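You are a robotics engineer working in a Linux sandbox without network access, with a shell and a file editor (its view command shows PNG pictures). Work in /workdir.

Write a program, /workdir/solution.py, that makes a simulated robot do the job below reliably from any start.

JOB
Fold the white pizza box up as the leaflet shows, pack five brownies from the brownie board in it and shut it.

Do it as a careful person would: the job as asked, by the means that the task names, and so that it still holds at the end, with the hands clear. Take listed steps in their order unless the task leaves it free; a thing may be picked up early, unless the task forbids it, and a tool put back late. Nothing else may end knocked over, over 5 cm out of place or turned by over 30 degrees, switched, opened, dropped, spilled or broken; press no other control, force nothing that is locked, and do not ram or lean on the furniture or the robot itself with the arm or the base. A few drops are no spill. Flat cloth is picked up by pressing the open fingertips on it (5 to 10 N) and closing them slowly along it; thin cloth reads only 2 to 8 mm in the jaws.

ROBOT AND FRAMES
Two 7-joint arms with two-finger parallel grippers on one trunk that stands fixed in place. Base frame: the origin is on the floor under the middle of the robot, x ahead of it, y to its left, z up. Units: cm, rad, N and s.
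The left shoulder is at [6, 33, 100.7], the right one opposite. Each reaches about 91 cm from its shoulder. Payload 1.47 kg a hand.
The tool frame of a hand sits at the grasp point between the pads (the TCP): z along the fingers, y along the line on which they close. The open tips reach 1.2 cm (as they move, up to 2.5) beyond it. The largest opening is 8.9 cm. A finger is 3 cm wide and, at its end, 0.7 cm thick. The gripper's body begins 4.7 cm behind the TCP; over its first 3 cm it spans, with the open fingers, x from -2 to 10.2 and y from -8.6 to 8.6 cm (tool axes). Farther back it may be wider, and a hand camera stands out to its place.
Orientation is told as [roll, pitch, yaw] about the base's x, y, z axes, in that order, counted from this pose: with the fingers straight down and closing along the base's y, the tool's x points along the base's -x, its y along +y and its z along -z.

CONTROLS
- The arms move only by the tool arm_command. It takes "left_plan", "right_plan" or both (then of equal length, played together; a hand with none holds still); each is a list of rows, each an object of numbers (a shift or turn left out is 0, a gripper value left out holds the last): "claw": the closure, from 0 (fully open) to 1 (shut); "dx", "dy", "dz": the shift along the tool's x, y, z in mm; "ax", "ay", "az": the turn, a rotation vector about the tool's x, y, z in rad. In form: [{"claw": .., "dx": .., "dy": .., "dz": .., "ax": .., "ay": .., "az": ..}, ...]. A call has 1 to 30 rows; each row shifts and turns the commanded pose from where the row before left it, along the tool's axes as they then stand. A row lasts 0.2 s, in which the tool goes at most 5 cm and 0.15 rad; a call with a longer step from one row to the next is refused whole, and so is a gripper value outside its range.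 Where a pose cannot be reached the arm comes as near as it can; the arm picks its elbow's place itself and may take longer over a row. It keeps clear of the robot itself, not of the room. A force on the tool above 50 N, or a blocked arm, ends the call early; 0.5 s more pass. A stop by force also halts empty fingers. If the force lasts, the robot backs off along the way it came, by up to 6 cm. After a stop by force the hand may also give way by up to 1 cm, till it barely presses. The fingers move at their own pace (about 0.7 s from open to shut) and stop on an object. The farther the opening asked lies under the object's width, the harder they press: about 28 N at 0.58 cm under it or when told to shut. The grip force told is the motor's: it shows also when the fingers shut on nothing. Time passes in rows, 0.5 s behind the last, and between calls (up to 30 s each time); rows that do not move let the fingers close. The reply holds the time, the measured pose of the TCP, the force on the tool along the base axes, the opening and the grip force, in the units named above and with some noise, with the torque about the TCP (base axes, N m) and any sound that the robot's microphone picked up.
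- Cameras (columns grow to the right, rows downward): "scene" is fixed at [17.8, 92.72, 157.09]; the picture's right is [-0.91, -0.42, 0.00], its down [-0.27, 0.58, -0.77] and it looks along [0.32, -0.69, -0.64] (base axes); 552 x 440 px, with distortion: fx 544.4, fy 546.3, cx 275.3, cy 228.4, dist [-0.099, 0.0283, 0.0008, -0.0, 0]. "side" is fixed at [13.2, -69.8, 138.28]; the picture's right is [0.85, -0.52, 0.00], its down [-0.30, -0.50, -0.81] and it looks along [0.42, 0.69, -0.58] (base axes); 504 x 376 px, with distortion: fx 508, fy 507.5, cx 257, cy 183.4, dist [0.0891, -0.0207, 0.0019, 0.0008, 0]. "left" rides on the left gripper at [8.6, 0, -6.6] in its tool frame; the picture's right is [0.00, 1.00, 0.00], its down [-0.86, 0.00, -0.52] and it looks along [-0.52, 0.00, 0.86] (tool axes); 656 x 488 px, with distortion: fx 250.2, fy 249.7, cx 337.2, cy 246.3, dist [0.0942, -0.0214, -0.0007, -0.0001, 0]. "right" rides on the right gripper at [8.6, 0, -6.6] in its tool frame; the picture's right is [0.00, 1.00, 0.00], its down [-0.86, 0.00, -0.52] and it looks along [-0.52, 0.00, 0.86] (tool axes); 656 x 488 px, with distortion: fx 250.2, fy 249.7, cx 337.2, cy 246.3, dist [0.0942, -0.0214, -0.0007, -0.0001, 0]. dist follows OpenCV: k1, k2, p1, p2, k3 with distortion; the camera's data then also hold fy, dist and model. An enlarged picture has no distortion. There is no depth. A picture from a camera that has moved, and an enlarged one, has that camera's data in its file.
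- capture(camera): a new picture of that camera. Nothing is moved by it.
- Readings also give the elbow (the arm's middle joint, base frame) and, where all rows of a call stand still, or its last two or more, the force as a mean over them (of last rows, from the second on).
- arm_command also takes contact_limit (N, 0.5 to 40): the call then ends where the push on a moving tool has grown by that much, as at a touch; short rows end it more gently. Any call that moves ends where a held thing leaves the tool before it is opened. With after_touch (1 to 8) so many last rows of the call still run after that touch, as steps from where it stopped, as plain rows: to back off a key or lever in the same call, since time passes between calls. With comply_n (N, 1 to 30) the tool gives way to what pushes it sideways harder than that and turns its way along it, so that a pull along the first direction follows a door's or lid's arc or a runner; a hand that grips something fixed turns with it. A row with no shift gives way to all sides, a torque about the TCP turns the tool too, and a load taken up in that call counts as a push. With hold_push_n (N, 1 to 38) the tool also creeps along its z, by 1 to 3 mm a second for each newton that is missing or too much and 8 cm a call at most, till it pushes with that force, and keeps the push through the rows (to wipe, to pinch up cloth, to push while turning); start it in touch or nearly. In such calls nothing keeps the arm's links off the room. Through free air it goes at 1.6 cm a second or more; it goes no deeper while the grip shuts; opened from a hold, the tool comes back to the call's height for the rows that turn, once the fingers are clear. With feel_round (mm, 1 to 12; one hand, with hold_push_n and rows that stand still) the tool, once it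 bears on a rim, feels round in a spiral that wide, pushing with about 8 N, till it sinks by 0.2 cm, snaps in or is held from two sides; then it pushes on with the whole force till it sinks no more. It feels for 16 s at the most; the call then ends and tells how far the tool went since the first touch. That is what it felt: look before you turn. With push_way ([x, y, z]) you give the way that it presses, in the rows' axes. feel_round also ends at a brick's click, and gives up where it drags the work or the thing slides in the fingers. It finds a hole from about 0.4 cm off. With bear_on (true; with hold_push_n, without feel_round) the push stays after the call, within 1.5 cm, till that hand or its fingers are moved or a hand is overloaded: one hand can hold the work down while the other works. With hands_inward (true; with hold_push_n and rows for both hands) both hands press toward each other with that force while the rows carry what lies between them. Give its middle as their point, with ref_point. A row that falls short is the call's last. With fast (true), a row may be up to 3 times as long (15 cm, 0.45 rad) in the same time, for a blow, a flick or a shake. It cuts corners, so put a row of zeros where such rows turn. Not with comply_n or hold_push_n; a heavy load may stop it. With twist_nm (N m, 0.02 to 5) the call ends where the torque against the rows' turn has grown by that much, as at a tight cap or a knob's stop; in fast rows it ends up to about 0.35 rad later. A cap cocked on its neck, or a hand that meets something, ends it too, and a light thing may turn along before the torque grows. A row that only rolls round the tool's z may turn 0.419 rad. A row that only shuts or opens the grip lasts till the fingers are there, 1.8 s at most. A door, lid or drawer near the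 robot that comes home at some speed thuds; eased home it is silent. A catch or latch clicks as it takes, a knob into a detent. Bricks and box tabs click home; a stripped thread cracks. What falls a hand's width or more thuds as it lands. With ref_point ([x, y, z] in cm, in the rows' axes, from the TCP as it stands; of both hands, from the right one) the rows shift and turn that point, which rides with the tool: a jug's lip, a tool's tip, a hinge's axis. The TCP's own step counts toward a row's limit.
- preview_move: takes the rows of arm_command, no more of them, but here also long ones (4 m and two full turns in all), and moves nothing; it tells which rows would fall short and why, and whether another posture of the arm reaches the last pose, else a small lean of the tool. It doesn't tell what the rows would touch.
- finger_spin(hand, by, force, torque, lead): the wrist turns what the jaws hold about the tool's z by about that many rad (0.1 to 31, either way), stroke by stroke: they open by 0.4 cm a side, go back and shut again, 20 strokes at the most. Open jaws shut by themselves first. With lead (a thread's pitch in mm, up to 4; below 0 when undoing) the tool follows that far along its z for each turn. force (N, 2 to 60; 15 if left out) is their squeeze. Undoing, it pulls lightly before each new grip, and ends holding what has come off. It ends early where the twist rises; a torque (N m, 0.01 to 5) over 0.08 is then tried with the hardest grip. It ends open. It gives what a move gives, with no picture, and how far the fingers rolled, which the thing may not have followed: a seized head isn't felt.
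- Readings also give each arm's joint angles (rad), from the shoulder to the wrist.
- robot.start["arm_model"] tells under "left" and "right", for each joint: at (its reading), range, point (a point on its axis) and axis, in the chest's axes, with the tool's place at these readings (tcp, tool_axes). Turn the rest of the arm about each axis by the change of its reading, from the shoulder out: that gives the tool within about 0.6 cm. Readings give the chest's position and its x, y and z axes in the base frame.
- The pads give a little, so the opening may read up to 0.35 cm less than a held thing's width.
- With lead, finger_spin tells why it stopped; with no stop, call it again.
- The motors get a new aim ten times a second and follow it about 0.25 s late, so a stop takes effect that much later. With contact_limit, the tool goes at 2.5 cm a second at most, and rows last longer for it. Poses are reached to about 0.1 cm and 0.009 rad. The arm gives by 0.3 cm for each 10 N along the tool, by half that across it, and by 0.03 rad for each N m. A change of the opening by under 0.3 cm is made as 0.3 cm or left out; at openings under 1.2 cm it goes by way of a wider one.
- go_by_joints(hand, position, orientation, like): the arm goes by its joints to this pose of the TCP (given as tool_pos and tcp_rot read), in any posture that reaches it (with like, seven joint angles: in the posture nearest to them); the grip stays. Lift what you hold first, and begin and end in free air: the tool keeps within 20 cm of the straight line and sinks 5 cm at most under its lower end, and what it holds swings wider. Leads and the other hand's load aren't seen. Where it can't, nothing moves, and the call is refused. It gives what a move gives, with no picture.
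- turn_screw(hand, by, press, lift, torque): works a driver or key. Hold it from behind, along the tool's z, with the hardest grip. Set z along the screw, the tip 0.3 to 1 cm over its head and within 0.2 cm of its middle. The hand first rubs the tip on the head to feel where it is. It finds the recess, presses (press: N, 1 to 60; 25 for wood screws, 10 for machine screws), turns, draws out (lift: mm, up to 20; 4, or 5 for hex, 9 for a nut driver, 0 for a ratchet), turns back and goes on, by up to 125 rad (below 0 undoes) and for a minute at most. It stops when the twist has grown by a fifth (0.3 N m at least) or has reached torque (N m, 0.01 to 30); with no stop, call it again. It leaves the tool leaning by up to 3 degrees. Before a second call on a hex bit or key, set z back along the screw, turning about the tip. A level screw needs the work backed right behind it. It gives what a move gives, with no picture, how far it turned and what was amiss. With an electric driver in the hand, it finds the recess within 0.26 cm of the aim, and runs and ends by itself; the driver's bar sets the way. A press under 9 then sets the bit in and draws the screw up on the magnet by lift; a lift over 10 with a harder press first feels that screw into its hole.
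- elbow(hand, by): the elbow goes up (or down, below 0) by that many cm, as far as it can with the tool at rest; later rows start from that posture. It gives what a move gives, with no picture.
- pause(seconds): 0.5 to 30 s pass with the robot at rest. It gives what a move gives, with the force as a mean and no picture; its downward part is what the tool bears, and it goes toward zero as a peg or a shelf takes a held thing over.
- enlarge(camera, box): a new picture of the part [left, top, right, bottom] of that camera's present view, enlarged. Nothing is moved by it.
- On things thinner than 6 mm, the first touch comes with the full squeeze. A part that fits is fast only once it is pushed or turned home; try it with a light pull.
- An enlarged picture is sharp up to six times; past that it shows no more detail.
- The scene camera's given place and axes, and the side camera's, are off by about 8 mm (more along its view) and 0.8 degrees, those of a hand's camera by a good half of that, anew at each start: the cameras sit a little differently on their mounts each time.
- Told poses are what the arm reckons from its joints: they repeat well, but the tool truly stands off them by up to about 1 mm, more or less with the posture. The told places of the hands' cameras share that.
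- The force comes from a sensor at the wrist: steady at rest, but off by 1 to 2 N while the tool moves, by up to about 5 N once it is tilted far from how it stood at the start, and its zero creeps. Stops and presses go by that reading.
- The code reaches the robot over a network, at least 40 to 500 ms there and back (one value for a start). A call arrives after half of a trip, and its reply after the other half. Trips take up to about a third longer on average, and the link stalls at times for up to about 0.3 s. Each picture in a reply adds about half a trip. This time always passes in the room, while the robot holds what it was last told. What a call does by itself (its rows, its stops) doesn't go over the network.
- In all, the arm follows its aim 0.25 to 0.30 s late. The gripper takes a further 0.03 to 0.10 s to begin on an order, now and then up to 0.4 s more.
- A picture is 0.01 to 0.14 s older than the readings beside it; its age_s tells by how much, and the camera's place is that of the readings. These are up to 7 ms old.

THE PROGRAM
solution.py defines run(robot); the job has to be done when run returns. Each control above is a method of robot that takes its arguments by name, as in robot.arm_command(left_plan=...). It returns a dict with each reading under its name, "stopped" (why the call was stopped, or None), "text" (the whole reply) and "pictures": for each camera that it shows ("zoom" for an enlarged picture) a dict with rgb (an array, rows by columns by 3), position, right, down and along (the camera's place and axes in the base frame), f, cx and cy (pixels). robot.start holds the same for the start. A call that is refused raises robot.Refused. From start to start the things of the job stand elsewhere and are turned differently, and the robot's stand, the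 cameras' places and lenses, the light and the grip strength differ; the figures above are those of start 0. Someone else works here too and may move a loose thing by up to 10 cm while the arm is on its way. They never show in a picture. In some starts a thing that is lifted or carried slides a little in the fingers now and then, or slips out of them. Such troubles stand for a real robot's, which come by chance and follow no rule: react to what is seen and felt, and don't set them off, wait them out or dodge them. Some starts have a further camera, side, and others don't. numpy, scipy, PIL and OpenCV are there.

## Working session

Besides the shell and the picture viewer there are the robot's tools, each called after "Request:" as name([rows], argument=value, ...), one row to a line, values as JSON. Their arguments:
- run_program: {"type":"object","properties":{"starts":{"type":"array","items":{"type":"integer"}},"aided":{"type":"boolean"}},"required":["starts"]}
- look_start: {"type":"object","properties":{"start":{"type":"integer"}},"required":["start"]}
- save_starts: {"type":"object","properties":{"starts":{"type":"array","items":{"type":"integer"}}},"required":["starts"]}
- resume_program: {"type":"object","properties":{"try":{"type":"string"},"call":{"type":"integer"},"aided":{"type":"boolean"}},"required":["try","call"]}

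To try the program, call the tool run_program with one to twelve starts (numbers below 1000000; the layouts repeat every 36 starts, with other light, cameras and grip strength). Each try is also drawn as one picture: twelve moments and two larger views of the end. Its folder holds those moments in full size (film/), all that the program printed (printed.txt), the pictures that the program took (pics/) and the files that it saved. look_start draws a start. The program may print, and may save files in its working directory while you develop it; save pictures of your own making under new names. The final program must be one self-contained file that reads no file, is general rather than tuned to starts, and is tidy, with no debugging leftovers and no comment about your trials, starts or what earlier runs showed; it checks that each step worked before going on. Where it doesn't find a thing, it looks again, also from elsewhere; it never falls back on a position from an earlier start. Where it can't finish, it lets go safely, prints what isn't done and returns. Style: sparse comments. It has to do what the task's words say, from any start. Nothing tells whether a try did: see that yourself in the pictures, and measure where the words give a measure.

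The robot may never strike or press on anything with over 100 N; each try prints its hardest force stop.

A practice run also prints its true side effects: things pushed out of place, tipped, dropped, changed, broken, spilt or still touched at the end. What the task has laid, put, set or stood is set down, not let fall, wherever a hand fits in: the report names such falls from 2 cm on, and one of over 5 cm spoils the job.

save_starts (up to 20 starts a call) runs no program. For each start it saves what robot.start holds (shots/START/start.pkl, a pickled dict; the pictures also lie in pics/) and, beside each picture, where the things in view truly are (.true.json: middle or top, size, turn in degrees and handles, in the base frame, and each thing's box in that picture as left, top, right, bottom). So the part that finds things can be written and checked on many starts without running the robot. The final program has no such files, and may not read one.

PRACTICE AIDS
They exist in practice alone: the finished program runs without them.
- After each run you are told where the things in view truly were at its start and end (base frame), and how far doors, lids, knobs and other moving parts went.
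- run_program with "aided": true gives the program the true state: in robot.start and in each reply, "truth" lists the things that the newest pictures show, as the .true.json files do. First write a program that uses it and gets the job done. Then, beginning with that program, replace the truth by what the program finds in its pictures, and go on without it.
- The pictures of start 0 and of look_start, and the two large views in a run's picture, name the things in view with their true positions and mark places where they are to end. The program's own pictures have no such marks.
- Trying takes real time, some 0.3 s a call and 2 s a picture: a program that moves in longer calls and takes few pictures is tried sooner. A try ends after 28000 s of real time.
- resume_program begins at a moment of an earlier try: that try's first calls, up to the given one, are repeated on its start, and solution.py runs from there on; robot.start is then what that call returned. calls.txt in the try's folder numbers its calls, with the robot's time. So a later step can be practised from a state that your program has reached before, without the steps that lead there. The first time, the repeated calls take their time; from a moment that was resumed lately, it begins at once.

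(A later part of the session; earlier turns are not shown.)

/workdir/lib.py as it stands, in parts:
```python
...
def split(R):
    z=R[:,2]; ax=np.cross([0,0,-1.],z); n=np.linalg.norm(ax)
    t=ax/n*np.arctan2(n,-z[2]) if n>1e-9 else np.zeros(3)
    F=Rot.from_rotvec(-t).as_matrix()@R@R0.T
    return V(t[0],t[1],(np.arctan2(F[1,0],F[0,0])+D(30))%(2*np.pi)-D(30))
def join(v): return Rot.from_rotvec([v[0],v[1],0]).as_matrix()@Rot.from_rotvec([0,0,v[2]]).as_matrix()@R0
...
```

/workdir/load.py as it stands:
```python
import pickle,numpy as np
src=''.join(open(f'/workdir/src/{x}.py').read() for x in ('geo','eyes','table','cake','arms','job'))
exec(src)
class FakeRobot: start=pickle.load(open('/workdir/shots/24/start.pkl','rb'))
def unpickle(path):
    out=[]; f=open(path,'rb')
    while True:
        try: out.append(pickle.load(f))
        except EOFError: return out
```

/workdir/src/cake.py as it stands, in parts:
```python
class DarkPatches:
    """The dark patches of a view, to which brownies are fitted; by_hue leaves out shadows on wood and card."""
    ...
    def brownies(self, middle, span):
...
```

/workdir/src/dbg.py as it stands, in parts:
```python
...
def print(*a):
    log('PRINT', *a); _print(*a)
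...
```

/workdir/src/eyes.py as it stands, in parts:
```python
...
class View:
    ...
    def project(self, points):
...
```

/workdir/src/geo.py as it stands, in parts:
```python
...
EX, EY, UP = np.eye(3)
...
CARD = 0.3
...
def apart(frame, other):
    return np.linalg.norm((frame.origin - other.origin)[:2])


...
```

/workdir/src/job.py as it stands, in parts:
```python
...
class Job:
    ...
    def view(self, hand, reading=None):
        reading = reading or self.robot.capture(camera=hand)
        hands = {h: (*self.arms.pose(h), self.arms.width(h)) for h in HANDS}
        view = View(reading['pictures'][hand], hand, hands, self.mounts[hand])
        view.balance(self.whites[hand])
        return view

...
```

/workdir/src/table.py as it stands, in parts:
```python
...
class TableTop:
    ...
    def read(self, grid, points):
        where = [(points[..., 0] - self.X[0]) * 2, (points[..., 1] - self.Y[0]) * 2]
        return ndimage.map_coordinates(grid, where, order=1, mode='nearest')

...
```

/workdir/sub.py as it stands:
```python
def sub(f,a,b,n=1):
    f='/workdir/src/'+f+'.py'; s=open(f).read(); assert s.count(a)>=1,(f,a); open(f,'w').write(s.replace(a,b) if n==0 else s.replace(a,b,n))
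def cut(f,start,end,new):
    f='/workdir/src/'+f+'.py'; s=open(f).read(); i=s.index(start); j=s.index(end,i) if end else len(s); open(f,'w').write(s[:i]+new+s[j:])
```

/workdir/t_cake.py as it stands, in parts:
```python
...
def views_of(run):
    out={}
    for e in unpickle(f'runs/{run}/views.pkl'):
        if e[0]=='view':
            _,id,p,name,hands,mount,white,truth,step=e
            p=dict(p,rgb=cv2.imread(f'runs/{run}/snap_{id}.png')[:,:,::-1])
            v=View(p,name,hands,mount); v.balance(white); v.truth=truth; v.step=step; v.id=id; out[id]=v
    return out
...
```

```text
start 126: the program ran to its end; ended at 630 s after 367 calls; force stops 0; side effects: none; picture: runs/090_start126/film.png
truly, at the start (base frame, cm): white pizza box middle [63.3, 3.9, 74.2], turned -16.0 degrees; brownie middle [69.3, -26.1, 75.9], turned -109.0 degrees; white pizza box inside top [63.3, 4.0, 74.3], turned -16.0 degrees; brownie middle [61.1, -23.9, 75.9], turned -107.0 degrees; brownie middle [67.4, -33.3, 75.9], turned -103.0 degrees; brownie middle [59.2, -31.0, 75.9], turned -100.0 degrees; brownie middle [76.6, -31.9, 75.9], turned -105.0 degrees; white pizza box left side middle [52.0, 7.2, 74.2], turned to -0.0 degrees (shut 90.0, open 0.0); white pizza box left front ear middle [48.6, -4.6, 74.2], turned to 0.0 degrees (shut 90.0, open 0.0); white pizza box left back ear middle [55.5, 18.9, 74.2], turned to -0.0 degrees (shut 90.0, open 0.0); white pizza box front wall middle [59.8, -7.9, 74.2], turned to 0.0 degrees (shut 90.0, open 0.0); white pizza box back wall middle [66.7, 15.6, 74.2], turned to -0.1 degrees (shut 90.0, open 0.0); white pizza box wall top middle [59.0, -10.6, 74.2], turned to 0.0 degrees (shut 90.0, open 0.0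); white pizza box left lid wing middle [59.8, 30.2, 74.1], turned to 0.0 degrees (shut 90.0, open 0.0); white pizza box inner wall middle [58.2, -13.3, 74.1], turned to 0.0 degrees (shut 90.0, open 0.0); white pizza box right side middle [74.5, 0.6, 74.2], turned to -0.0 degrees (shut 90.0, open 0.0)
truly, at the end (base frame, cm): white pizza box middle [53.5, 1.0, 74.1], turned -1.0 degrees; brownie middle [58.4, 4.9, 75.2], turned -91.0 degrees; white pizza box inside top [53.5, 1.2, 74.3], turned -1.0 degrees; brownie middle [58.4, -1.9, 75.2], turned -91.0 degrees; brownie middle [53.5, 1.6, 75.2], turned -91.0 degrees; brownie middle [48.4, 5.0, 75.2], turned -91.0 degrees; brownie middle [48.3, -1.8, 75.2], turned -91.0 degrees; white pizza box wall top middle [53.3, -8.3, 79.3], turned to 82.1 degrees (shut 90.0, open 0.0); white pizza box front wall middle [53.3, -8.7, 76.7], turned to 89.5 degrees (shut 90.0, open 0.0); white pizza box inner wall middle [53.3, -8.0, 76.8], turned to 97.0 degrees (shut 90.0, open 0.0); white pizza box right front ear middle [59.6, -8.4, 76.7], turned to 89.6 degrees (shut 90.0, open 0.0); white pizza box lid flap middle [53.3, -7.6, 76.5], turned to 88.1 degrees (shut 90.0, open 0.0); white pizza box back wall middle [53.7, 10.7, 76.7], turned to 90.0 degrees (shut 90.0, open 0.0); white pizza box right back ear middle [60.0, 10.2, 76.7], turned to 89.6 degrees (shut 90.0, open 0.0); white pizza box left front ear middle [47.1, -8.2, 76.7], turned to 89.6 degrees (shut 90.0, open 0.0); white pizza box left back ear middle [47.3, 10.5, 76.7], turned to 89.6 degrees (shut 90.0, open 0.0)
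truly, parts that move: white pizza box left side turns from 90 (shut) to 0 (open) degrees: -0 at the start, -0 to 142.5 on the way, 89.4 at the end; white pizza box left front ear turns from 90 (shut) to 0 (open) degrees: 0 at the start, -17.6 to 149.2 on the way, 89.6 at the end; white pizza box left back ear turns from 90 (shut) to 0 (open) degrees: -0 at the start, -17.6 to 155.3 on the way, 89.6 at the end; white pizza box front wall turns from 90 (shut) to 0 (open) degrees: 0 at the start, -0.1 to 90.6 on the way, 89.5 at the end; white pizza box back wall turns from 90 (shut) to 0 (open) degrees: -0.1 at the start, -0.6 to 90.5 on the way, 90 at the end; white pizza box wall top turns from 90 (shut) to 0 (open) degrees: 0 at the start, 0 to 96.7 on the way, 82.1 at the end; white pizza box left lid wing turns from 90 (shut) to 0 (open) degrees: 0 at the start, 0 to 158.7 on the way, 92.4 at the end; white pizza box inner wall turns from 90 (shut) to 0 (open) degrees: 0 at the start, -0.1 to 107.9 on the way, 97 at the end
The box is folded, holds five brownies and is shut.

start 129: the program ran to its end; ended at 689 s after 379 calls; force stops 0; side effects: none; picture: runs/090_start129/film.png
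truly, at the start (base frame, cm): white pizza box middle [57.5, 5.4, 74.1], turned 15.0 degrees; brownie middle [56.5, -29.2, 75.9], turned -111.0 degrees; white pizza box inside top [57.5, 5.6, 74.3], turned 15.0 degrees; brownie middle [67.4, -26.3, 75.9], turned -120.0 degrees; brownie middle [59.8, -22.6, 75.9], turned -118.0 degrees; brownie middle [73.4, -33.3, 75.9], turned -116.0 degrees; brownie middle [64.2, -32.9, 75.9], turned -113.0 degrees; white pizza box left side middle [46.2, 2.5, 74.1], turned to 0.0 degrees (shut 90.0, open 0.0); white pizza box left back ear middle [43.1, 14.2, 74.1], turned to 0.0 degrees (shut 90.0, open 0.0); white pizza box left front ear middle [49.4, -9.4, 74.1], turned to -0.0 degrees (shut 90.0, open 0.0); white pizza box back wall middle [54.4, 17.3, 74.1], turned to -0.0 degrees (shut 90.0, open 0.0); white pizza box front wall middle [60.7, -6.4, 74.1], turned to -0.0 degrees (shut 90.0, open 0.0); white pizza box wall top middle [61.4, -9.2, 74.1], turned to -0.0 degrees (shut 90.0, open 0.0); white pizza box left lid wing middle [41.0, 26.2, 74.1], turned to 0.0 degrees (shut 90.0, open 0.0); white pizza box inner wall middle [62.1, -11.9, 74.1], turned to -0.0 degrees (shut 90.0, open 0.0); white pizza box right side middle [68.9, 8.4, 74.1], turned to 0.0 degrees (shut 90.0, open 0.0)
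truly, at the end (base frame, cm): white pizza box middle [53.4, 1.0, 74.1], turned -1.0 degrees; brownie middle [58.4, 4.6, 75.2], turned -91.0 degrees; white pizza box inside top [53.4, 1.1, 74.3], turned -1.0 degrees; brownie middle [58.2, -2.1, 75.2], turned -91.0 degrees; brownie middle [53.3, 1.4, 75.2], turned -91.0 degrees; brownie middle [48.4, 5.1, 75.2], turned -91.0 degrees; brownie middle [48.2, -1.8, 75.2], turned -91.0 degrees; white pizza box wall top middle [53.2, -8.4, 79.3], turned to 82.3 degrees (shut 90.0, open 0.0); white pizza box front wall middle [53.2, -8.7, 76.7], turned to 89.5 degrees (shut 90.0, open 0.0); white pizza box inner wall middle [53.2, -8.0, 76.8], turned to 96.8 degrees (shut 90.0, open 0.0); white pizza box right front ear middle [59.5, -8.5, 76.7], turned to 89.6 degrees (shut 90.0, open 0.0); white pizza box lid flap middle [53.2, -7.6, 76.5], turned to 88.1 degrees (shut 90.0, open 0.0); white pizza box back wall middle [53.6, 10.6, 76.7], turned to 90.0 degrees (shut 90.0, open 0.0); white pizza box right back ear middle [59.9, 10.2, 76.7], turned to 89.6 degrees (shut 90.0, open 0.0); white pizza box left front ear middle [47.0, -8.2, 76.7], turned to 89.6 degrees (shut 90.0, open 0.0); white pizza box left back ear middle [47.3, 10.4, 76.7], turned to 89.6 degrees (shut 90.0, open 0.0)
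truly, parts that move: white pizza box left side turns from 90 (shut) to 0 (open) degrees: 0 at the start, 0 to 142.3 on the way, 89.4 at the end; white pizza box left back ear turns from 90 (shut) to 0 (open) degrees: 0 at the start, -16.8 to 156.7 on the way, 89.6 at the end; white pizza box left front ear turns from 90 (shut) to 0 (open) degrees: -0 at the start, -16.8 to 147.1 on the way, 89.6 at the end; white pizza box back wall turns from 90 (shut) to 0 (open) degrees: -0 at the start, -0.3 to 90.5 on the way, 90 at the end; white pizza box front wall turns from 90 (shut) to 0 (open) degrees: -0 at the start, -0.1 to 90.5 on the way, 89.5 at the end; white pizza box wall top turns from 90 (shut) to 0 (open) degrees: -0 at the start, -0 to 96.5 on the way, 82.3 at the end; white pizza box left lid wing turns from 90 (shut) to 0 (open) degrees: 0 at the start, 0 to 161.3 on the way, 94 at the end; white pizza box inner wall turns from 90 (shut) to 0 (open) degrees: -0 at the start, -0.4 to 108.5 on the way, 96.8 at the end
The box is folded, holds five brownies and is shut.

start 130: the program ran to its end; ended at 761 s after 380 calls; force stops 0; side effects: none; picture: runs/090_start130/film.png
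truly, at the start (base frame, cm): white pizza box middle [54.9, 0.7, 74.1], turned -20.0 degrees; brownie middle [66.5, -21.5, 75.9], turned 116.0 degrees; white pizza box inside top [54.9, 0.8, 74.3], turned -20.0 degrees; brownie middle [58.5, -24.5, 75.9], turned 113.0 degrees; brownie middle [61.2, -31.4, 75.9], turned 107.0 degrees; brownie middle [69.1, -28.4, 75.9], turned 109.0 degrees; brownie middle [51.9, -31.0, 75.9], turned 111.0 degrees; white pizza box left side middle [43.8, 4.6, 74.1], turned to 0.0 degrees (shut 90.0, open 0.0); white pizza box left front ear middle [39.7, -6.9, 74.1], turned to -0.0 degrees (shut 90.0, open 0.0); white pizza box left back ear middle [48.0, 16.1, 74.1], turned to 0.0 degrees (shut 90.0, open 0.0); white pizza box front wall middle [50.7, -10.9, 74.1], turned to -0.0 degrees (shut 90.0, open 0.0); white pizza box inner wall middle [48.8, -16.2, 74.1], turned to 0.0 degrees (shut 90.0, open 0.0); white pizza box wall top middle [49.7, -13.6, 74.1], turned to -0.0 degrees (shut 90.0, open 0.0); brownie board middle [59.8, -28.0, 74.5], turned 111.0 degrees; white pizza box back wall middle [59.0, 12.2, 74.1], turned to -0.0 degrees (shut 90.0, open 0.0); white pizza box right side middle [65.9, -3.3, 74.1], turned to 0.0 degrees (shut 90.0, open 0.0)
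truly, at the end (base frame, cm): white pizza box middle [48.6, 1.2, 74.1], turned 0.0 degrees; brownie middle [53.4, 5.0, 75.2], turned 90.0 degrees; white pizza box inside top [48.6, 1.4, 74.3], turned 0.0 degrees; brownie middle [53.4, -1.7, 75.2], turned 90.0 degrees; brownie middle [48.4, 1.6, 75.2], turned 90.0 degrees; brownie middle [43.3, 5.0, 75.2], turned 90.0 degrees; brownie middle [43.4, -1.8, 75.2], turned 90.0 degrees; white pizza box wall top middle [48.6, -8.1, 79.3], turned to 81.7 degrees (shut 90.0, open 0.0); white pizza box front wall middle [48.6, -8.5, 76.7], turned to 89.5 degrees (shut 90.0, open 0.0); white pizza box inner wall middle [48.6, -7.8, 76.8], turned to 97.4 degrees (shut 90.0, open 0.0); white pizza box right front ear middle [54.9, -8.2, 76.7], turned to 89.6 degrees (shut 90.0, open 0.0); white pizza box lid flap middle [48.6, -7.3, 76.5], turned to 85.4 degrees (shut 90.0, open 0.0); white pizza box back wall middle [48.7, 11.0, 76.7], turned to 87.7 degrees (shut 90.0, open 0.0); white pizza box right back ear middle [55.0, 10.5, 76.7], turned to 89.5 degrees (shut 90.0, open 0.0); white pizza box left front ear middle [42.4, -8.1, 76.7], turned to 89.6 degrees (shut 90.0, open 0.0); white pizza box left back ear middle [42.4, 10.6, 76.7], turned to 89.6 degrees (shut 90.0, open 0.0)
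truly, parts that move: white pizza box left side turns from 90 (shut) to 0 (open) degrees: 0 at the start, 0 to 141 on the way, 89.6 at the end; white pizza box left front ear turns from 90 (shut) to 0 (open) degrees: -0 at the start, -13.4 to 148.9 on the way, 89.6 at the end; white pizza box left back ear turns from 90 (shut) to 0 (open) degrees: 0 at the start, -13.4 to 155.4 on the way, 89.6 at the end; white pizza box front wall turns from 90 (shut) to 0 (open) degrees: -0 at the start, -0 to 90.6 on the way, 89.5 at the end; white pizza box inner wall turns from 90 (shut) to 0 (open) degrees: 0 at the start, -0.3 to 108.6 on the way, 97.4 at the end; white pizza box wall top turns from 90 (shut) to 0 (open) degrees: -0 at the start, -0 to 96.9 on the way, 81.7 at the end; white pizza box back wall turns from 90 (shut) to 0 (open) degrees: -0 at the start, -0.5 to 90.5 on the way, 87.7 at the end; white pizza box right side turns from 90 (shut) to 0 (open) degrees: 0 at the start, 0 to 138.4 on the way, 89.6 at the end
The box is folded, holds five brownies and is shut.
```

```bash
cd /workdir && ./T 090 114 14 210 | grep -v '^\[' | tail -30; echo; ./T 090 117 14 210 | head -40; cat src/cake.py
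```

```text
  LOOK True 133/159 0.2s at [48.94  1.19 74.  ] -0.4 true [] bw=16 fbe=90 ffe=90 fs=90 fW=93 flap=48 fw=88 iw=99 lid=1 nbe=93 nfe=90 ns=90 nW=94 wt=91
  BROWNIES 2 of 0 0.5s 53.6 -1.9 74.3 92.6 | 53.9 4.9 74.3 89.0
  BROWNIES 2 of 0 0.3s 54.4 3.9 75.0 2.7 | 54.2 -2.8 75.0 0.9
  BROWNIES 5 of 0 0.8s 47.2 -32.2 75.0 97.0 | 47.0 -25.0 75.0 -2.2 | 54.4 3.9 75.0 2.7 | 55.3 -24.6 75.0 -4.3 | 54.2 -2.8 75.0 0.9
  BROWNIES 2 of 0 0.3s 47.0 -24.9 75.0 90.3 | 55.5 -24.6 75.0 -4.4
  BROWNIES 2 of 0 0.5s 47.0 -24.9 75.0 89.9 | 55.5 -24.6 75.0 -1.9
  LOOK True 133/160 0.2s at [48.93  1.21 74.  ] -0.4 true [] bw=16 fbe=90 ffe=90 fs=90 fW=93 flap=48 fw=88 iw=99 lid=1 nbe=93 nfe=90 ns=90 nW=94 wt=91
  BROWNIES 3 of 0 0.5s 48.9 1.5 74.3 -2.0 | 53.9 4.9 74.3 -1.2 | 53.6 -1.9 74.3 91.8
  BROWNIES 3 of 0 0.4s 54.4 3.9 75.0 89.4 | 49.4 0.7 75.0 0.4 | 54.3 -2.7 75.0 -0.6
  BROWNIES 5 of 0 1.3s 47.2 -32.2 75.0 97.1 | 47.0 -25.0 75.0 -0.9 | 54.4 3.9 75.0 89.4 | 49.4 0.7 75.0 0.4 | 54.3 -2.7 75.0 -0.6
  BROWNIES 2 of 0 0.7s 47.2 -32.2 75.0 96.8 | 46.9 -25.0 75.0 -0.3
  BROWNIES 2 of 0 0.5s 47.2 -32.3 75.0 96.8 | 46.8 -25.0 75.0 0.8
  LOOK True 133/157 0.2s at [48.94  1.12 74.  ] -0.4 true [] bw=16 fbe=90 ffe=90 fs=90 fW=93 flap=48 fw=88 iw=99 lid=1 nbe=93 nfe=90 ns=90 nW=95 wt=92
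  BROWNIES 4 of 0 0.5s 48.9 1.5 74.3 -1.3 | 53.9 4.9 74.3 89.3 | 53.6 -1.9 74.3 0.8 | 44.0 4.9 74.3 -0.7
  BROWNIES 3 of 0 0.6s 54.4 4.0 75.0 91.1 | 49.4 0.8 75.0 -2.0 | 54.0 -2.4 75.0 8.6
  BROWNIES 4 of 0 1.7s 47.0 -25.0 75.0 89.2 | 54.4 4.0 75.0 91.1 | 49.4 0.8 75.0 -2.0 | 54.0 -2.4 75.0 8.6
  BROWNIES 1 of 0 0.3s 46.9 -24.8 75.0 89.5
  BROWNIES 1 of 0 0.3s 47.0 -24.9 75.0 0.9
  LOOK True 131/154 0.2s at [48.91  1.14 74.  ] -0.4 true [] bw=15 fbe=90 ffe=90 fs=90 fW=94 flap=48 fw=88 iw=99 lid=1 nbe=93 nfe=90 ns=90 nW=94 wt=92
  BROWNIES 4 of 0 0.7s 53.6 -1.9 74.3 91.4 | 53.9 4.9 74.3 90.2 | 48.9 1.5 74.3 -1.4 | 44.0 -1.8 74.3 88.8
  BROWNIES 4 of 0 1.8s 53.6 -1.9 74.3 91.4 | 53.9 4.9 74.3 90.2 | 48.9 1.5 74.3 -1.4 | 44.0 -1.8 74.3 88.8
  BROWNIES 4 of 0 2.3s 54.1 4.8 74.3 89.6 | 53.6 -1.9 74.3 91.4 | 48.9 1.5 74.3 -1.4 | 43.7 -1.7 74.3 88.1
  BROWNIES 4 of 0 1.1s 54.4 4.0 75.0 1.9 | 49.4 0.7 75.0 -1.8 | 54.2 -2.7 75.0 -0.4 | 42.1 -2.1 75.0 0.3
  BROWNIES 4 of 0 1.9s 54.4 4.0 75.0 1.9 | 49.4 0.7 75.0 -1.8 | 54.2 -2.7 75.0 -0.4 | 42.2 -1.6 75.0 -2.1
  BROWNIES 5 of 0 2.7s 54.3 4.4 75.0 90.7 | 54.0 -2.3 75.0 89.8 | 49.2 1.2 75.0 88.0 | 44.3 -2.2 75.0 -0.1 | 44.4 4.4 75.0 -2.2
  BROWNIES 5 of 0 3.2s 54.3 4.4 75.0 90.7 | 54.0 -2.3 75.0 89.8 | 49.2 1.2 75.0 88.0 | 44.3 -2.2 75.0 -0.1 | 44.4 4.4 75.0 -2.2
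  BROWNIES 5 of 0 3.9s 54.3 4.4 75.0 90.7 | 54.0 -2.3 75.0 89.8 | 49.2 1.2 75.0 88.0 | 44.3 -2.2 75.0 -0.1 | 44.4 4.4 75.0 -2.2
  BROWNIES 5 of 0 4.7s 54.3 4.4 75.0 90.7 | 54.0 -2.3 75.0 89.8 | 49.2 1.2 75.0 88.0 | 44.3 -2.2 75.0 -0.1 | 44.4 4.4 75.0 -2.2
  BROWNIES 5 of 0 5.7s 54.3 4.7 75.0 89.2 | 54.0 -1.8 75.0 2.1 | 49.3 1.6 75.0 89.1 | 44.3 -2.2 75.0 -0.1 | 44.4 4.4 75.0 -2.2
PRINT Stopped: could not pack five brownies. Not done: pack five brownies, shut the lid

== 14 pack five brownies call 239 robot 449s real 956s
[240] 451 r(1.27 -1.91 19.91) F(-0 -0 -0) w0.00   Er[21,-25,125,0.4,0.4,0.2]
  LOOK True 144/173 0.1s at [48.88  1.11 73.96] 0.1 true [] bw=17 fbe=90 ffe=90 fs=89 fW=93 flap=48 fw=88 iw=92 nbe=91 nfe=90 ns=89 nW=96 wt=95
  BROWNIES 0 of 0 0.1s 
[242] 454 r(13.21 -28.98 20.12) F(0 0 0) w0.00   Er[15,-32,129,0.1,0.1,-0.0]
  BROWNIES 1 of 0 0.2s 49.4 -42.3 75.0 94.2
[244] 456 r(1.91 -28.99 20.05) F(-0 -0 0) w0.00  
  BROWNIES 5 of 0 1.0s 44.7 -25.5 75.0 97.7 | 45.2 -33.9 75.0 7.8 | 52.6 -33.4 75.0 89.8 | 52.1 -25.1 75.0 90.3 | 49.4 -42.3 75.0 94.2
[246] 458 r(3.63 -34.46 12.09) F(-1 -0 0) w6.00  
[247] 460 r(3.68 -34.43 7.01) F(-0 -0 0) w6.00  
  BROWNIES 4 of 0 0.6s 45.3 -33.9 75.0 5.9 | 52.8 -33.5 75.0 -1.2 | 52.3 -25.1 75.0 0.4 | 48.6 -42.9 74.0 4.0
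[249] 461 r(3.84 -34.62 3.69) F(-0 0 -0) w6.00  
  BROWNIES 3 of 0 0.7s 45.4 -33.9 75.0 95.4 | 52.8 -33.5 75.0 -0.7 | 52.3 -25.1 75.0 90.7
[251] 464 r(3.93 -34.60 1.33) F(0 0 0) w6.00  
[252] 466 r(3.93 -34.59 1.37) F(0 0 1) w3.60 g2.2  
[253] 467 r(3.85 -34.59 2.49) F(0 -0 -0) w3.60 g2.0  
[254] 468 r(3.86 -34.55 6.86) F(0 -0 -0) w3.60 g2.0  
[255] 471 r(5.04 -12.68 6.78) F(0 0 -0) w3.60 g1.7   Er[20,-28,126,0.3,0.4,0.1]
[256] 473 r(5.06 3.68 6.80) F(0 -0 -0) w3.52  stopped in row 6 (right hand): the held thing left the tool; the commanded pose is now the Er[23,-21,122,0.6,0.6,0.1]
[257] 475 l(3.10 16.95 17.00) F(-0 0 -0) w0.00 r(5.05 3.71 6.81) F(0 0 -0) w3.52  
PRINT pack a brownie: the brownie is not in the fingers
[261] 480 l(3.20 17.05 17.02) F(-0 0 -1) w0.00 r(5.07 3.60 6.90) F(-0 -0 -0) w4.99  
[262] 482 l(3.28 17.12 17.47) F(-0 0 -0) w0.00 r(5.11 3.62 13.95) F(0 0 0) w4.99  
[263] 483 r(1.44 -2.09 20.05) F(0 0 -0) w0.00  
  LOOK True 150/181 0.2s at [48.84  1.08 73.96] 0.1 true [] bw=16 fbe=90 ffe=90 fs=89 fW=93 flap=48 fw=88 iw=90 nbe=90 nfe=90 ns=90 nW=96 wt=93
  BROWNIES 1 of 0 0.2s 53.8 0.9 74.3 -0.4
[265] 487 r(13.21 -29.04 20.05) F(-0 -0 0) w0.00   Er[15,-32,129,0.1,0.1,-0.0]
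  BROWNIES 2 of 0 0.3s 54.2 0.1 75.0 88.1 | 49.5 -42.2 75.0 96.9
[267] 489 r(1.98 -29.01 20.10) F(-0 0 -0) w0.00  
  BROWNIES 5 of 0 1.1s 44.9 -25.5 75.0 6.1 | 52.3 -25.1 75.0 89.8 | 54.2 0.1 75.0 88.1 | 45.3 -33.9 75.0 97.5 | 49.5 -42.2 75.0 96.9
[269] 492 r(3.33 -26.14 12.18) F(0 0 0) w6.00  
[270] 493 r(3.34 -26.14 7.07) F(0 0 0) w6.00  
  BROWNIES 2 of 0 0.3s 44.9 -25.5 75.0 97.8 | 52.3 -25.0 75.0 0.3
[272] 494 r(3.46 -26.07 3.70) F(-0 0 0) w6.00  
  BROWNIES 2 of 0 0.4s 44.9 -25.5 75.0 97.6 | 52.3 -25.0 75.0 0.5
[274] 497 r(3.40 -26.13 1.32) F(0 -0 -0) w6.00  
[275] 499 r(3.40 -26.13 1.37) F(0 -0 0) w3.60 g2.2  
[276] 500 r(3.36 -26.12 2.50) F(0 -0 -0) w3.84 g5.7  
[277] 501 r(3.33 -26.12 6.83) F(-0 -1 -1) w3.60 g2.1  
[278] 503 r(-0.08 -12.51 6.77) F(-0 -0 -1) w3.60 g1.5  


class DarkPatches:
    """The dark patches of a view, to which brownies are fitted; by_hue leaves out shadows on wood and card."""
    CORNERS = block((-0.5, 0.5), (-0.5, 0.5), (0, 1)) * BROWNIE
    TOP = block(np.linspace(-1.4, 1.4, 6), np.linspace(-1.4, 1.4, 6), BROWNIE[2:])

    def __init__(self, view, by_hue):
        self.view = view
        dark = view.colour[..., 1] < 0.42 * view.light
        if by_hue:
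            red, green, blue = cv2.split(cv2.GaussianBlur(view.colour, (0, 0), 0.8))
            dark &= (green - blue < 0.24 * (green + 4)) & ((red > 1.15 * green) | (green < 0.22 * view.light))
        dark = ndimage.binary_fill_holes(dark & ~view.hidden)
        self.depth = ndimage.distance_transform_edt(dark) - ndimage.distance_transform_edt(~dark) - (dark - 0.5)

    def depth_at(self, points):
        pixels = self.view.project(points)
        return ndimage.map_coordinates(self.depth, [pixels[..., 1], pixels[..., 0]], order=1, mode='nearest')

    def colour_at(self, points):
        return np.median(self.view.at(self.view.colour, self.view.project(points)), 0)

    def rim(self, frame):
        """Points on a brownie's outline, in its own frame, and which of them aren't hidden."""
        pixels = self.view.project(frame.world(self.CORNERS)).astype(np.float32)
        ring = self.CORNERS[cv2.convexHull(pixels, returnPoints=False)[:, 0]]
        points = np.concatenate([np.linspace(a, b, int(3 * np.linalg.norm(b - a)))[1:-1]
                                 for a, b in zip(ring, np.roll(ring, 1, 0))])
        return points, ~self.view.at(self.view.hidden, self.view.project(frame.world(1.15 * points)))

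    def fit(self, start, yaw):
        """The best pose near a guess, and the part of its outline that is seen."""
        def frame(pose):
            return Frame(start + vec(*pose[:2], 0), yaw + 20 * pose[2])

        pose = np.zeros(3)
        for scale in (3, 1):
            points, shown = self.rim(frame(pose))
            fit = least_squares(lambda p: np.r_[self.depth_at(frame(p).world(points[shown])), p], pose,
                                loss='cauchy', f_scale=scale, xtol=1e-3, ftol=1e-3)
            pose = fit.x
        top, around = frame(pose).world(self.TOP), frame(pose).world(points[shown] * (1.3, 1.3, 1))
        if shown.mean() < 0.5 or (self.depth_at(top) > 0).mean() < 0.85:
            return frame(pose), 0
        red, green, _ = self.colour_at(top)
        if red < 1.15 * green or self.colour_at(around)[1] < 1.45 * green:
            return frame(pose), 0
        return frame(pose), np.exp(-0.5 * (fit.fun[:-3] / 1.6) ** 2).sum() / len(points)

    def brownies(self, middle, span):
        xs, ys = (np.arange(c - span, c + span, 0.4) for c in middle[:2])
        cells = block(xs, ys, [middle[2]]).reshape(len(xs), len(ys), 3)
        dark = (self.depth_at(cells) > 0) & (self.depth_at(cells + 1.7 * UP) > 0)
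        room = 0.4 * ndimage.distance_transform_edt(dark)
        room[ndimage.maximum_filter(room, 13) > 3.6] = 0
        while room.max() > 1.4:
            start = cells[np.unravel_index(room.argmax(), room.shape)]
            frame, seen = max((self.fit(start, yaw) for yaw in (0, 30, 60)), key=lambda fit: fit[1])
            room[np.linalg.norm(cells - start, axis=2) < 2] = 0
            if seen > 0.45:
                yield frame, seen


def find_brownies(views, middle, span, levels=(0,)):
    """Frames at the foot of the brownies within span of a place; levels: their heights over it, the likeliest first."""
    kept, patches = [], [DarkPatches(view, by_hue) for view in views for by_hue in (False, True)]
    found = [(frame, seen - 0.18 * rank) for dark in patches for rank, level in enumerate(levels)
             for frame, seen in dark.brownies(middle + level * UP, span)]
    for frame, _ in sorted(found, key=lambda fit: -fit[1]):
        if all(apart(frame, other) > 3 for other in kept):
            kept.append(frame)
    return kept
```

```bash
cd /workdir && ls runs/090_start114/ runs/090_start114/pics | tail -32; cat t_cake.py; sed -n 1,116p src/dbg.py | cut -c1-200
```

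```text
367_right.json
367_right.png
379_right.json
379_right.png
381_right.json
381_right.png
384_right.json
384_right.png
387_right.json
387_right.png
389_right.json
389_right.png
401_right.json
401_right.png
403_right.json
403_right.png
405_right.json
405_right.png
408_right.json
408_right.png
410_right.json
410_right.png
412_right.json
412_right.png
414_right.json
414_right.png
416_right.json
416_right.png
418_right.json
418_right.png
420_right.json
420_right.png
from load import *
import sys,time,glob,json
def views_of(run):
    out={}
    for e in unpickle(f'runs/{run}/views.pkl'):
        if e[0]=='view':
            _,id,p,name,hands,mount,white,truth,step=e
            p=dict(p,rgb=cv2.imread(f'runs/{run}/snap_{id}.png')[:,:,::-1])
            v=View(p,name,hands,mount); v.balance(white); v.truth=truth; v.step=step; v.id=id; out[id]=v
    return out
def report(v,T):
    t0=time.time(); P=DarkPatches(v); out=list(P.brownies(vec(58,-15,75),40))
    s=''
    for f,seen in out:
        c=min(T,key=lambda t:np.linalg.norm(f.origin-t['centre'])); e=f.origin+(0,0,.9)-c['centre']
        r,g,b=np.median(v.at(v.colour,v.project(f.world(P.TOP))),0)
        s+=f" [{np.linalg.norm(e[:2]):.1f} {(f.yaw-c['yaw']+45)%90-45:.0f} s{seen:.2f} {r/g:.1f} {g/v.light:.2f}]"
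    vis=sum(P.rim(Frame(np.subtract(t['centre'],(0,0,.9)),t['yaw']))[1].mean()>.9 for t in T)
    return f'{len(out)}/{vis}'+s
if __name__=='__main__':
  if sys.argv[1]=='shots':
    for s in range(36):
        st=pickle.load(open(f'shots/{s}/start.pkl','rb')); T=json.load(open(f'shots/{s}/pics/000_right.true.json')); T=[x for x in T.values() if isinstance(x,list) and x and isinstance(x[0],dict)]; T=T[0] if T else []
        T=[t for t in T if t['name']=='brownie']
        R=type('R',(),{'start':st}); j=Job(R); v=j.view('right',st)
        if T: print(s,report(v,T))
  else:
    for id,v in views_of(sys.argv[1]).items():
        T=[t for t in v.truth or [] if t['name']=='brownie']
        if T and 'pack' in v.step: print(id,report(v,T))


# ---------------------------------------------------------------- development wrapper
import pickle, zlib, base64, sys, traceback, time as _time
np.set_printoptions(suppress=True, linewidth=200)
class D: n = 0; job = None; truth = {}; t0 = _time.time(); views = 0; step = ''; quiet = False
def log(*a):
    with open('log.txt', 'a') as f: _print(*a, file=f)
_print = print
def print(*a):
    log('PRINT', *a); _print(*a)
def short(name): return ''.join(w[0] for w in name.split()) if ' ' in name else name
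def ours(name): return name.replace('white pizza box ', '').replace('left ', 'near ').replace('right ', 'far ').replace('lid wing', 'wing').replace('lid flap', 'flap')
def true_angles(T): return {ours(t['name']): t['now'] for t in T or [] if 'now' in t}
def abbr(n): return {'far wing': 'fW', 'near wing': 'nW', 'front wall': 'fw'}.get(n, short(n))
def fmt(A): return ' '.join(f'{abbr(k)}={v:.0f}' for k, v in sorted(A.items()) if abs(v) > .5)
class Counted:
    def __init__(s, robot): s.r = robot; s.start = robot.start; s.Refused = robot.Refused
    def __getattr__(s, k):
        f = getattr(s.r, k)
        def g(**kw):
            out = f(**kw); D.n += 1; D.last = out
            for t in out.get('truth') or []:
                if t['name'] == 'white pizza box':
                    o = D.truth.get('box'); D.truth['box'] = t
                    if o and np.linalg.norm(np.subtract(o['centre'], t['centre'])) > 1.5: log('   BOX MOVED', o['centre'], o['yaw'], '->', t['centre'], t['yaw'])
            return out
        return g
_play = Arms.play
def play(s, legs, *a):
    why, done = _play(s, legs, *a); r = s.reading
    F = D.job.box.frame if D.job.box else Frame((0, 0, 74)); A = true_angles(r.get('truth'))
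    ch = {k: v for k, v in A.items() if abs(v - D.truth.get(k, 0)) >= 2}; D.truth.update(ch)
    el = ''
    for h in HANDS:
        if np.linalg.norm(np.subtract(r[h + '_elbow'], D.truth.get(h, (0, 0, 0)))) > 6: D.truth[h] = r[h + '_elbow']; el += f' E{h[0]}' + str(np.round(r[h + '_elbow']).astype(int).tolist() + np.round(
    f = lambda h: ' '.join(f'{v:.0f}' for v in F.axes.T @ s.force(h) + 0)
    log(f"[{D.n}] {r['time']:.0f}", *[f"{h[0]}({' '.join(f'{v:.2f}' for v in F.local(s.where(h)))}) F({f(h)}) w{s.width(h):.2f}" + (f" g{r[h+'_grip_force']:.1f}" if s.width(h) > .1 and r[h+'_grip_forc
        *[f"|{h[0]} F({f(h)})" for h in HANDS if h not in legs[0] and np.linalg.norm(s.force(h)) > 4], ' '.join(f'{abbr(k)}={v:.0f}' for k, v in sorted(ch.items())), (r['stopped'] or '')[:90] + el,
        *[l[:200] for l in r['text'].split('\n') if not (l.startswith(('time:', 'chest ', 'left_', 'right_', 'stopped in', 'stops so far', 'hardest press')) or 'joints allow' in l)])
    return why, done
Arms.play = play
for _n in ('bear_on', 'ease_off', 'straighten'):
    def _w(s, *a, _f=getattr(Arms, _n), _n=_n):
        n = D.n; _f(s, *a); _n += f' give {np.linalg.norm(s.give(*a)[:3]):.2f}' if len(a) > 1 else ' ' + a[0] + str(np.round(s.reading[a[0] + '_joint angles'], 1)) if a else ''; F = D.job.box.frame if
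        if D.n > n: log(f"[{D.n}] {r['time']:.0f}", _n, *[f"{h[0]}({' '.join(f'{v:.2f}' for v in F.local(s.where(h)))}) F({' '.join(f'{v:.0f}' for v in F.axes.T @ s.force(h))}) w{s.width(h):.2f}" for 
            *[l[:300] for l in r['text'].split('\n') if not (l.startswith(('time:', 'chest ', 'left_', 'right_', 'stops so far')) or 'joints allow' in l)])
    setattr(Arms, _n, _w)
_init = View.__init__
def vinit(s, picture, name, hands, mount):
    _init(s, picture, name, hands, mount); D.views += 1; s.id = f'{D.n:03d}{name[0]}'
    p = {k: v for k, v in picture.items() if k != 'rgb'}
    cv2.imwrite(f'snap_{s.id}.png', np.ascontiguousarray(np.asarray(picture['rgb'])[:, :, ::-1]))
    s.truth = getattr(D, 'last', D.job.robot.start).get('truth')
    with open('views.pkl', 'ab') as f: pickle.dump(('view', s.id, p, name, hands, mount.copy(), D.job.whites[name], s.truth, D.step), f)
View.__init__ = vinit
_follow = Box.follow
def follow(s, views, creases=()):
    before = (s.frame.origin, s.frame.yaw, dict(s.angles)); t0 = _time.process_time()
    ok = _follow(s, views, creases); seen, total = s.agreement(views)
    T = [t for v in views for t in v.truth or []]; A = true_angles(T); b = [t for t in T if t['name'] == 'white pizza box']
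    with open('views.pkl', 'ab') as f: pickle.dump(('follow', [v.id for v in views], before, creases, D.step), f)
    log(f'  LOOK {ok} {seen:.0f}/{total} {_time.process_time()-t0:.1f}s at', s.frame.origin.round(2), round(s.frame.yaw, 1), 'true', b and (b[0]['centre'], b[0]['yaw']),
        ' '.join(f'{abbr(k)}={v:.0f}' + (f'!{A[k]:.0f}' if k in A and abs(A[k] - v) > 3 else '') for k, v in sorted(s.angles.items()) if abs(v) > .5 or abs(A.get(k, 0)) > 3))
    if CHEAT and b:
        bad = np.linalg.norm(s.frame.origin[:2] - b[0]['centre'][:2]) > .3 or abs(s.frame.yaw - b[0]['yaw']) > 1.5
        if bad: s.frame = Frame((*b[0]['centre'][:2], s.frame.origin[2]), b[0]['yaw']); log('  CHEAT frame')
        for k, v in A.items():
            if abs(v - s.angles[k]) > 4: s.angles[k] = v
        return True
    return ok
Box.follow = follow
_cov = covered
def covered(views, points):
    c = _cov(views, points); log('  COVERED', round(c, 3)); return c
_find = find_brownies
def find_brownies(views, *a):
    t0 = _time.process_time(); out = _find(views, *a)
    T = {tuple(t['centre']): t for v in views[-1:] for t in v.truth or [] if t['name'] == 'brownie'}
    def err(b):
        if not T: return ' '.join(f'{x:.1f}' for x in (*b.origin, b.yaw))
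        c = min(T, key=lambda c: np.linalg.norm(b.origin - c)); return ' '.join(f'{x:.1f}' for x in (*(b.origin + (0, 0, .9) - c), (b.yaw - T[c]['yaw'] + 45) % 90 - 45))
    log(f'  BROWNIES {len(out)} of {len(T)} {_time.process_time()-t0:.1f}s', ' | '.join(err(b) for b in out))
    return out
def save_state(job, index):
    a = job.arms
    st = dict(n=D.n, index=index, mounts=job.mounts, whites=job.whites, arms={k: v for k, v in a.__dict__.items() if k not in ('robot', 'reading')},
              box=job.box and (job.box.frame.origin, job.box.frame.yaw, job.box.angles), table=job.table and (job.table.point, job.table.yaw, job.table.room_grid.astype(np.float16)),
              rest={k: v for k, v in job.__dict__.items() if k not in ('robot', 'arms', 'mounts', 'whites', 'box', 'table', 'views')})
    with open('state.pkl', 'ab') as f: pickle.dump(st, f)
def load_state(job, st):
    D.n = st['n']; job.mounts, job.whites = st['mounts'], st['whites']; job.arms.__dict__.update(st['arms']); job.__dict__.update(st['rest'])
    job.box = Box(Frame(*st['box'][:2])); job.box.angles = st['box'][2]
    job.table = TableTop.__new__(TableTop); job.table.point, job.table.yaw, g = st['table']; job.table.room_grid = g.astype(float)
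_jinit, _steps = Job.__init__, Job.steps
ST = RESUME and pickle.loads(zlib.decompress(base64.b64decode(RESUME)))
def jinit(s, robot):
    D.job = s
    if ST:
        robot.start.setdefault('arm_model', ST['arms']['model']); robot.start.setdefault('chest position', [0, 0, 100.7])
    _jinit(s, Counted(robot))
    if ST: load_state(s, ST)
def steps(s):
    def wrap(i, name, step):
        def go():
            if i > LAST: raise SystemExit
            D.step = name; save_state(s, i); log(f'== {i} {name} call {D.n} robot {s.arms.reading["time"]:.0f}s real {_time.time()-D.t0:.0f}s'); step()
        return go
    return [(n, wrap(i, n, f)) for i, (n, f) in enumerate(_steps(s)) if i >= (ST['index'] if ST else 0)]
Job.__init__, Job.steps = jinit, steps
_run = run
def run(robot):
    try: _run(robot)
    except SystemExit: pass
    except Exception: log('PRINT CRASH', traceback.format_exc())
    log(f'== end call {D.n} robot {D.job.arms.reading["time"]:.0f}s real {_time.time()-D.t0:.0f}s')
```

```bash
cd /workdir && ls runs/090_start114/snap_* | tail -12 | xargs -n1 basename | tr '\n' ' '; grep -n "^SLOTS\|^BROWNIE\|^BOARD" src/geo.py; cat > /tmp/v.py <<'EOF'
import sys; sys.path.insert(0,'/workdir')
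from t_cake import *
V=views_of('090_start114'); ids=list(V)[-10:-7]; print(ids)
rows=[]
for i in ids:
    v=V[i]; c=v.project(np.array([[49,1.1,74.3]]))[0].astype(int); sl=(slice(max(c[1]-110,0),c[1]+110),slice(c[0]-110,c[0]+110))
    im=cv2.imread(f'runs/090_start114/snap_{i}.png')[sl]
    ms=[cv2.cvtColor(((DarkPatches(v,h).depth>0)*200+v.hidden*50).astype(np.uint8),cv2.COLOR_GRAY2BGR)[sl] for h in (0,1)]
    rows.append(cv2.resize(np.hstack([im]+ms),(1200,400),interpolation=cv2.INTER_NEAREST))
cv2.imwrite('/tmp/a.png',np.vstack(rows))
EOF
python3 /tmp/v.py
```

```text
snap_341r.png snap_343r.png snap_355r.png snap_357r.png snap_359r.png snap_361r.png snap_363r.png snap_365r.png snap_367r.png snap_369r.png snap_371r.png snap_373r.png 18:BROWNIE = np.array([4.0, 4.0, 1.8])
19:BOARD = 1.0
20:SLOTS = ((5, 3.8), (5, -3), (0, 0.4), (-5, 3.8), (-5, -3))
['355r', '357r', '359r']
```

View /tmp/a.png

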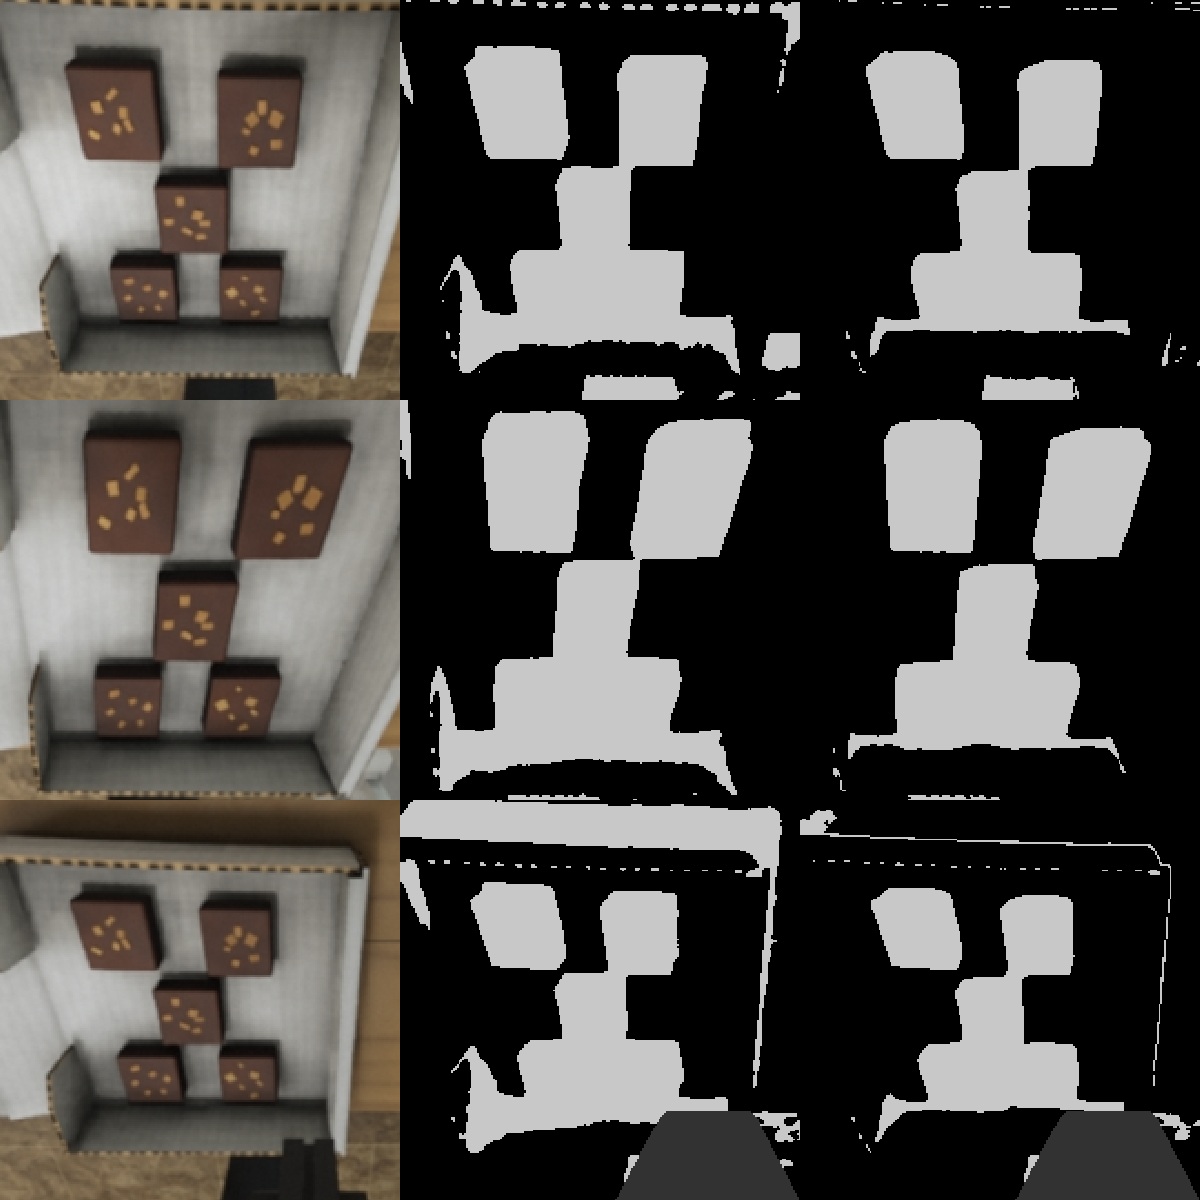

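```bash
cd /workdir && cp src/cake.py /tmp/cake_old.py && cat > /tmp/e.py <<'EOF'
import sys; sys.path.insert(0,'/workdir')
from sub import *
sub('cake',"""        dark = view.colour[..., 1] < 0.42 * view.light
        if by_hue:
            red, green, blue = cv2.split(cv2.GaussianBlur(view.colour, (0, 0), 0.8))
            dark &= (green - blue < 0.24 * (green + 4)) & ((red > 1.15 * green) | (green < 0.22 * view.light))
        dark = ndimage.binary_fill_holes(dark & ~view.hidden)
""","""        red, green, blue = cv2.split(cv2.GaussianBlur(view.colour, (0, 0), 0.8))
        dark = (view.colour[..., 1] < 0.42 * view.light) & ~view.hidden
        if by_hue:
            dark &= (green - blue < 0.24 * (green + 4)) & ((red > 1.15 * green) | (green < 0.22 * view.light))
        # Holes are nuts, unless they are large and grey like the card.
        holes, count = ndimage.label(ndimage.binary_fill_holes(dark) & ~dark)
        greys = np.bincount(holes[red < 1.1 * green], minlength=count + 1)
        dark |= (holes > 0) & (greys[holes] < 150)
""")
EOF
python3 /tmp/e.py; cat load.py; cat > t_pk.py <<'EOF'
from t_cake import *
import load
old={**vars(load)}; exec(open('/tmp/cake_old.py').read(),old)
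for run in sorted(os.path.basename(d) for p in sys.argv[1:] for d in glob.glob(f'runs/{p}*')):
    E=list(unpickle(f'runs/{run}/views.pkl')); F=[e for e in E if e[0]=='follow' and 'pack' in e[4] and len(e[1])==1]
    if not F: continue
    V=views_of(run); e=F[-1]; v=V[e[1][0]]; o=e[2][0]; s=run
    for DP in (old['DarkPatches'],DarkPatches):
        fs=sorted([x for h in (0,1) for x in DP(v,h).brownies(o+CARD*UP,11)],key=lambda x:-x[1]); k=[]
        for f,seen in fs:
            if all(apart(f,g)>3 for g,_ in k): k.append((f,seen))
        s+=' | '+' '.join(f'{x:.2f}' for _,x in k)
    print(s,flush=True)
EOF
sed -i '1a import os' t_pk.py; python3 t_pk.py 080 081 090
```

```text
import pickle,numpy as np
src=''.join(open(f'/workdir/src/{x}.py').read() for x in ('geo','eyes','table','cake','arms','job'))
exec(src)
class FakeRobot: start=pickle.load(open('/workdir/shots/24/start.pkl','rb'))
def unpickle(path):
    out=[]; f=open(path,'rb')
    while True:
        try: out.append(pickle.load(f))
        except EOFError: return out
080_start69 | 0.94 0.91 0.72 0.69 0.54 | 0.94 0.91 0.72 0.69 0.54
080_start70 | 0.93 0.86 0.70 0.58 | 0.93 0.86 0.70 0.58
080_start72 | 0.96 0.89 0.72 0.70 0.57 | 0.96 0.89 0.72 0.70 0.57
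080_start77 | 0.93 0.92 0.75 0.70 0.59 | 0.93 0.92 0.75 0.70 0.59
080_start80 | 0.94 0.88 0.73 0.69 0.57 | 0.94 0.88 0.73 0.69 0.57
080_start84 | 0.95 0.91 0.72 0.70 0.56 | 0.95 0.91 0.72 0.70 0.56
080_start86 | 0.90 0.89 0.74 0.70 0.58 | 0.90 0.89 0.74 0.70 0.58
080_start87 | 0.92 0.85 0.74 0.70 0.53 | 0.92 0.85 0.74 0.70 0.53
080_start91 | 0.94 0.84 0.78 0.72 0.55 | 0.94 0.84 0.78 0.72 0.55
080_start92 | 0.95 0.91 0.87 0.77 0.68 | 0.95 0.91 0.87 0.77 0.68
081_start100 | 0.89 0.87 0.87 0.84 0.80 | 0.89 0.87 0.87 0.84 0.80
081_start101 | 0.81 0.76 0.69 0.48 | 0.84 0.81 0.76 0.76 0.69
081_start102 | 0.88 0.80 0.76 0.76 0.75 | 0.88 0.80 0.76 0.76 0.75
081_start103 | 0.90 0.74 0.72 0.70 0.63 | 0.90 0.74 0.72 0.70 0.63
081_start104 | 0.94 0.93 0.86 0.81 0.78 | 0.94 0.93 0.86 0.81 0.78
081_start105 | 0.87 0.87 0.85 0.79 0.77 | 0.87 0.87 0.85 0.79 0.77
081_start106 | 0.92 0.82 0.82 0.77 | 0.92 0.82 0.82 0.77 0.55
081_start107 | 0.94 0.92 0.88 0.86 0.80 | 0.94 0.92 0.88 0.86 0.80
081_start108 | 0.88 0.87 0.86 0.85 0.82 | 0.88 0.87 0.86 0.85 0.82
081_start109 | 0.90 0.89 0.81 0.81 | 0.90 0.89 0.81 0.81 0.62
081_start110 | 0.84 0.82 0.74 0.47 | 0.89 0.84 0.82 0.74 0.70
081_start112 | 0.90 0.87 0.80 0.79 0.74 | 0.90 0.87 0.80 0.79 0.74
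090_start111 | 0.94 0.92 0.87 0.86 0.78 | 0.94 0.92 0.87 0.86 0.78
090_start114 | 0.82 0.82 0.71 0.48 | 0.85 0.82 0.82 0.76 0.70
090_start115 | 0.82 0.79 0.72 0.48 | 0.87 0.82 0.79 0.76 0.69
090_start117 | 0.86 0.77 0.72 0.70 | 0.86 0.77 0.72 0.70
090_start118 | 0.92 0.88 0.85 0.81 0.78 | 0.92 0.88 0.85 0.81 0.78
090_start119 | 0.92 0.91 0.86 0.86 0.80 | 0.92 0.91 0.86 0.86 0.80
090_start121 | 0.94 0.90 0.89 0.88 0.75 | 0.94 0.90 0.89 0.88 0.75
090_start124 | 0.90 0.88 0.87 0.83 | 0.90 0.88 0.87 0.83 0.59
090_start125 | 0.92 0.91 0.87 0.82 0.82 | 0.92 0.91 0.87 0.82 0.82
090_start126 | 0.89 0.83 0.78 0.77 0.73 | 0.89 0.83 0.78 0.77 0.73
090_start129 | 0.94 0.90 0.87 0.83 0.76 | 0.94 0.90 0.87 0.83 0.76
090_start130 | 0.83 0.80 0.70 0.49 | 0.86 0.83 0.80 0.77 0.68
```

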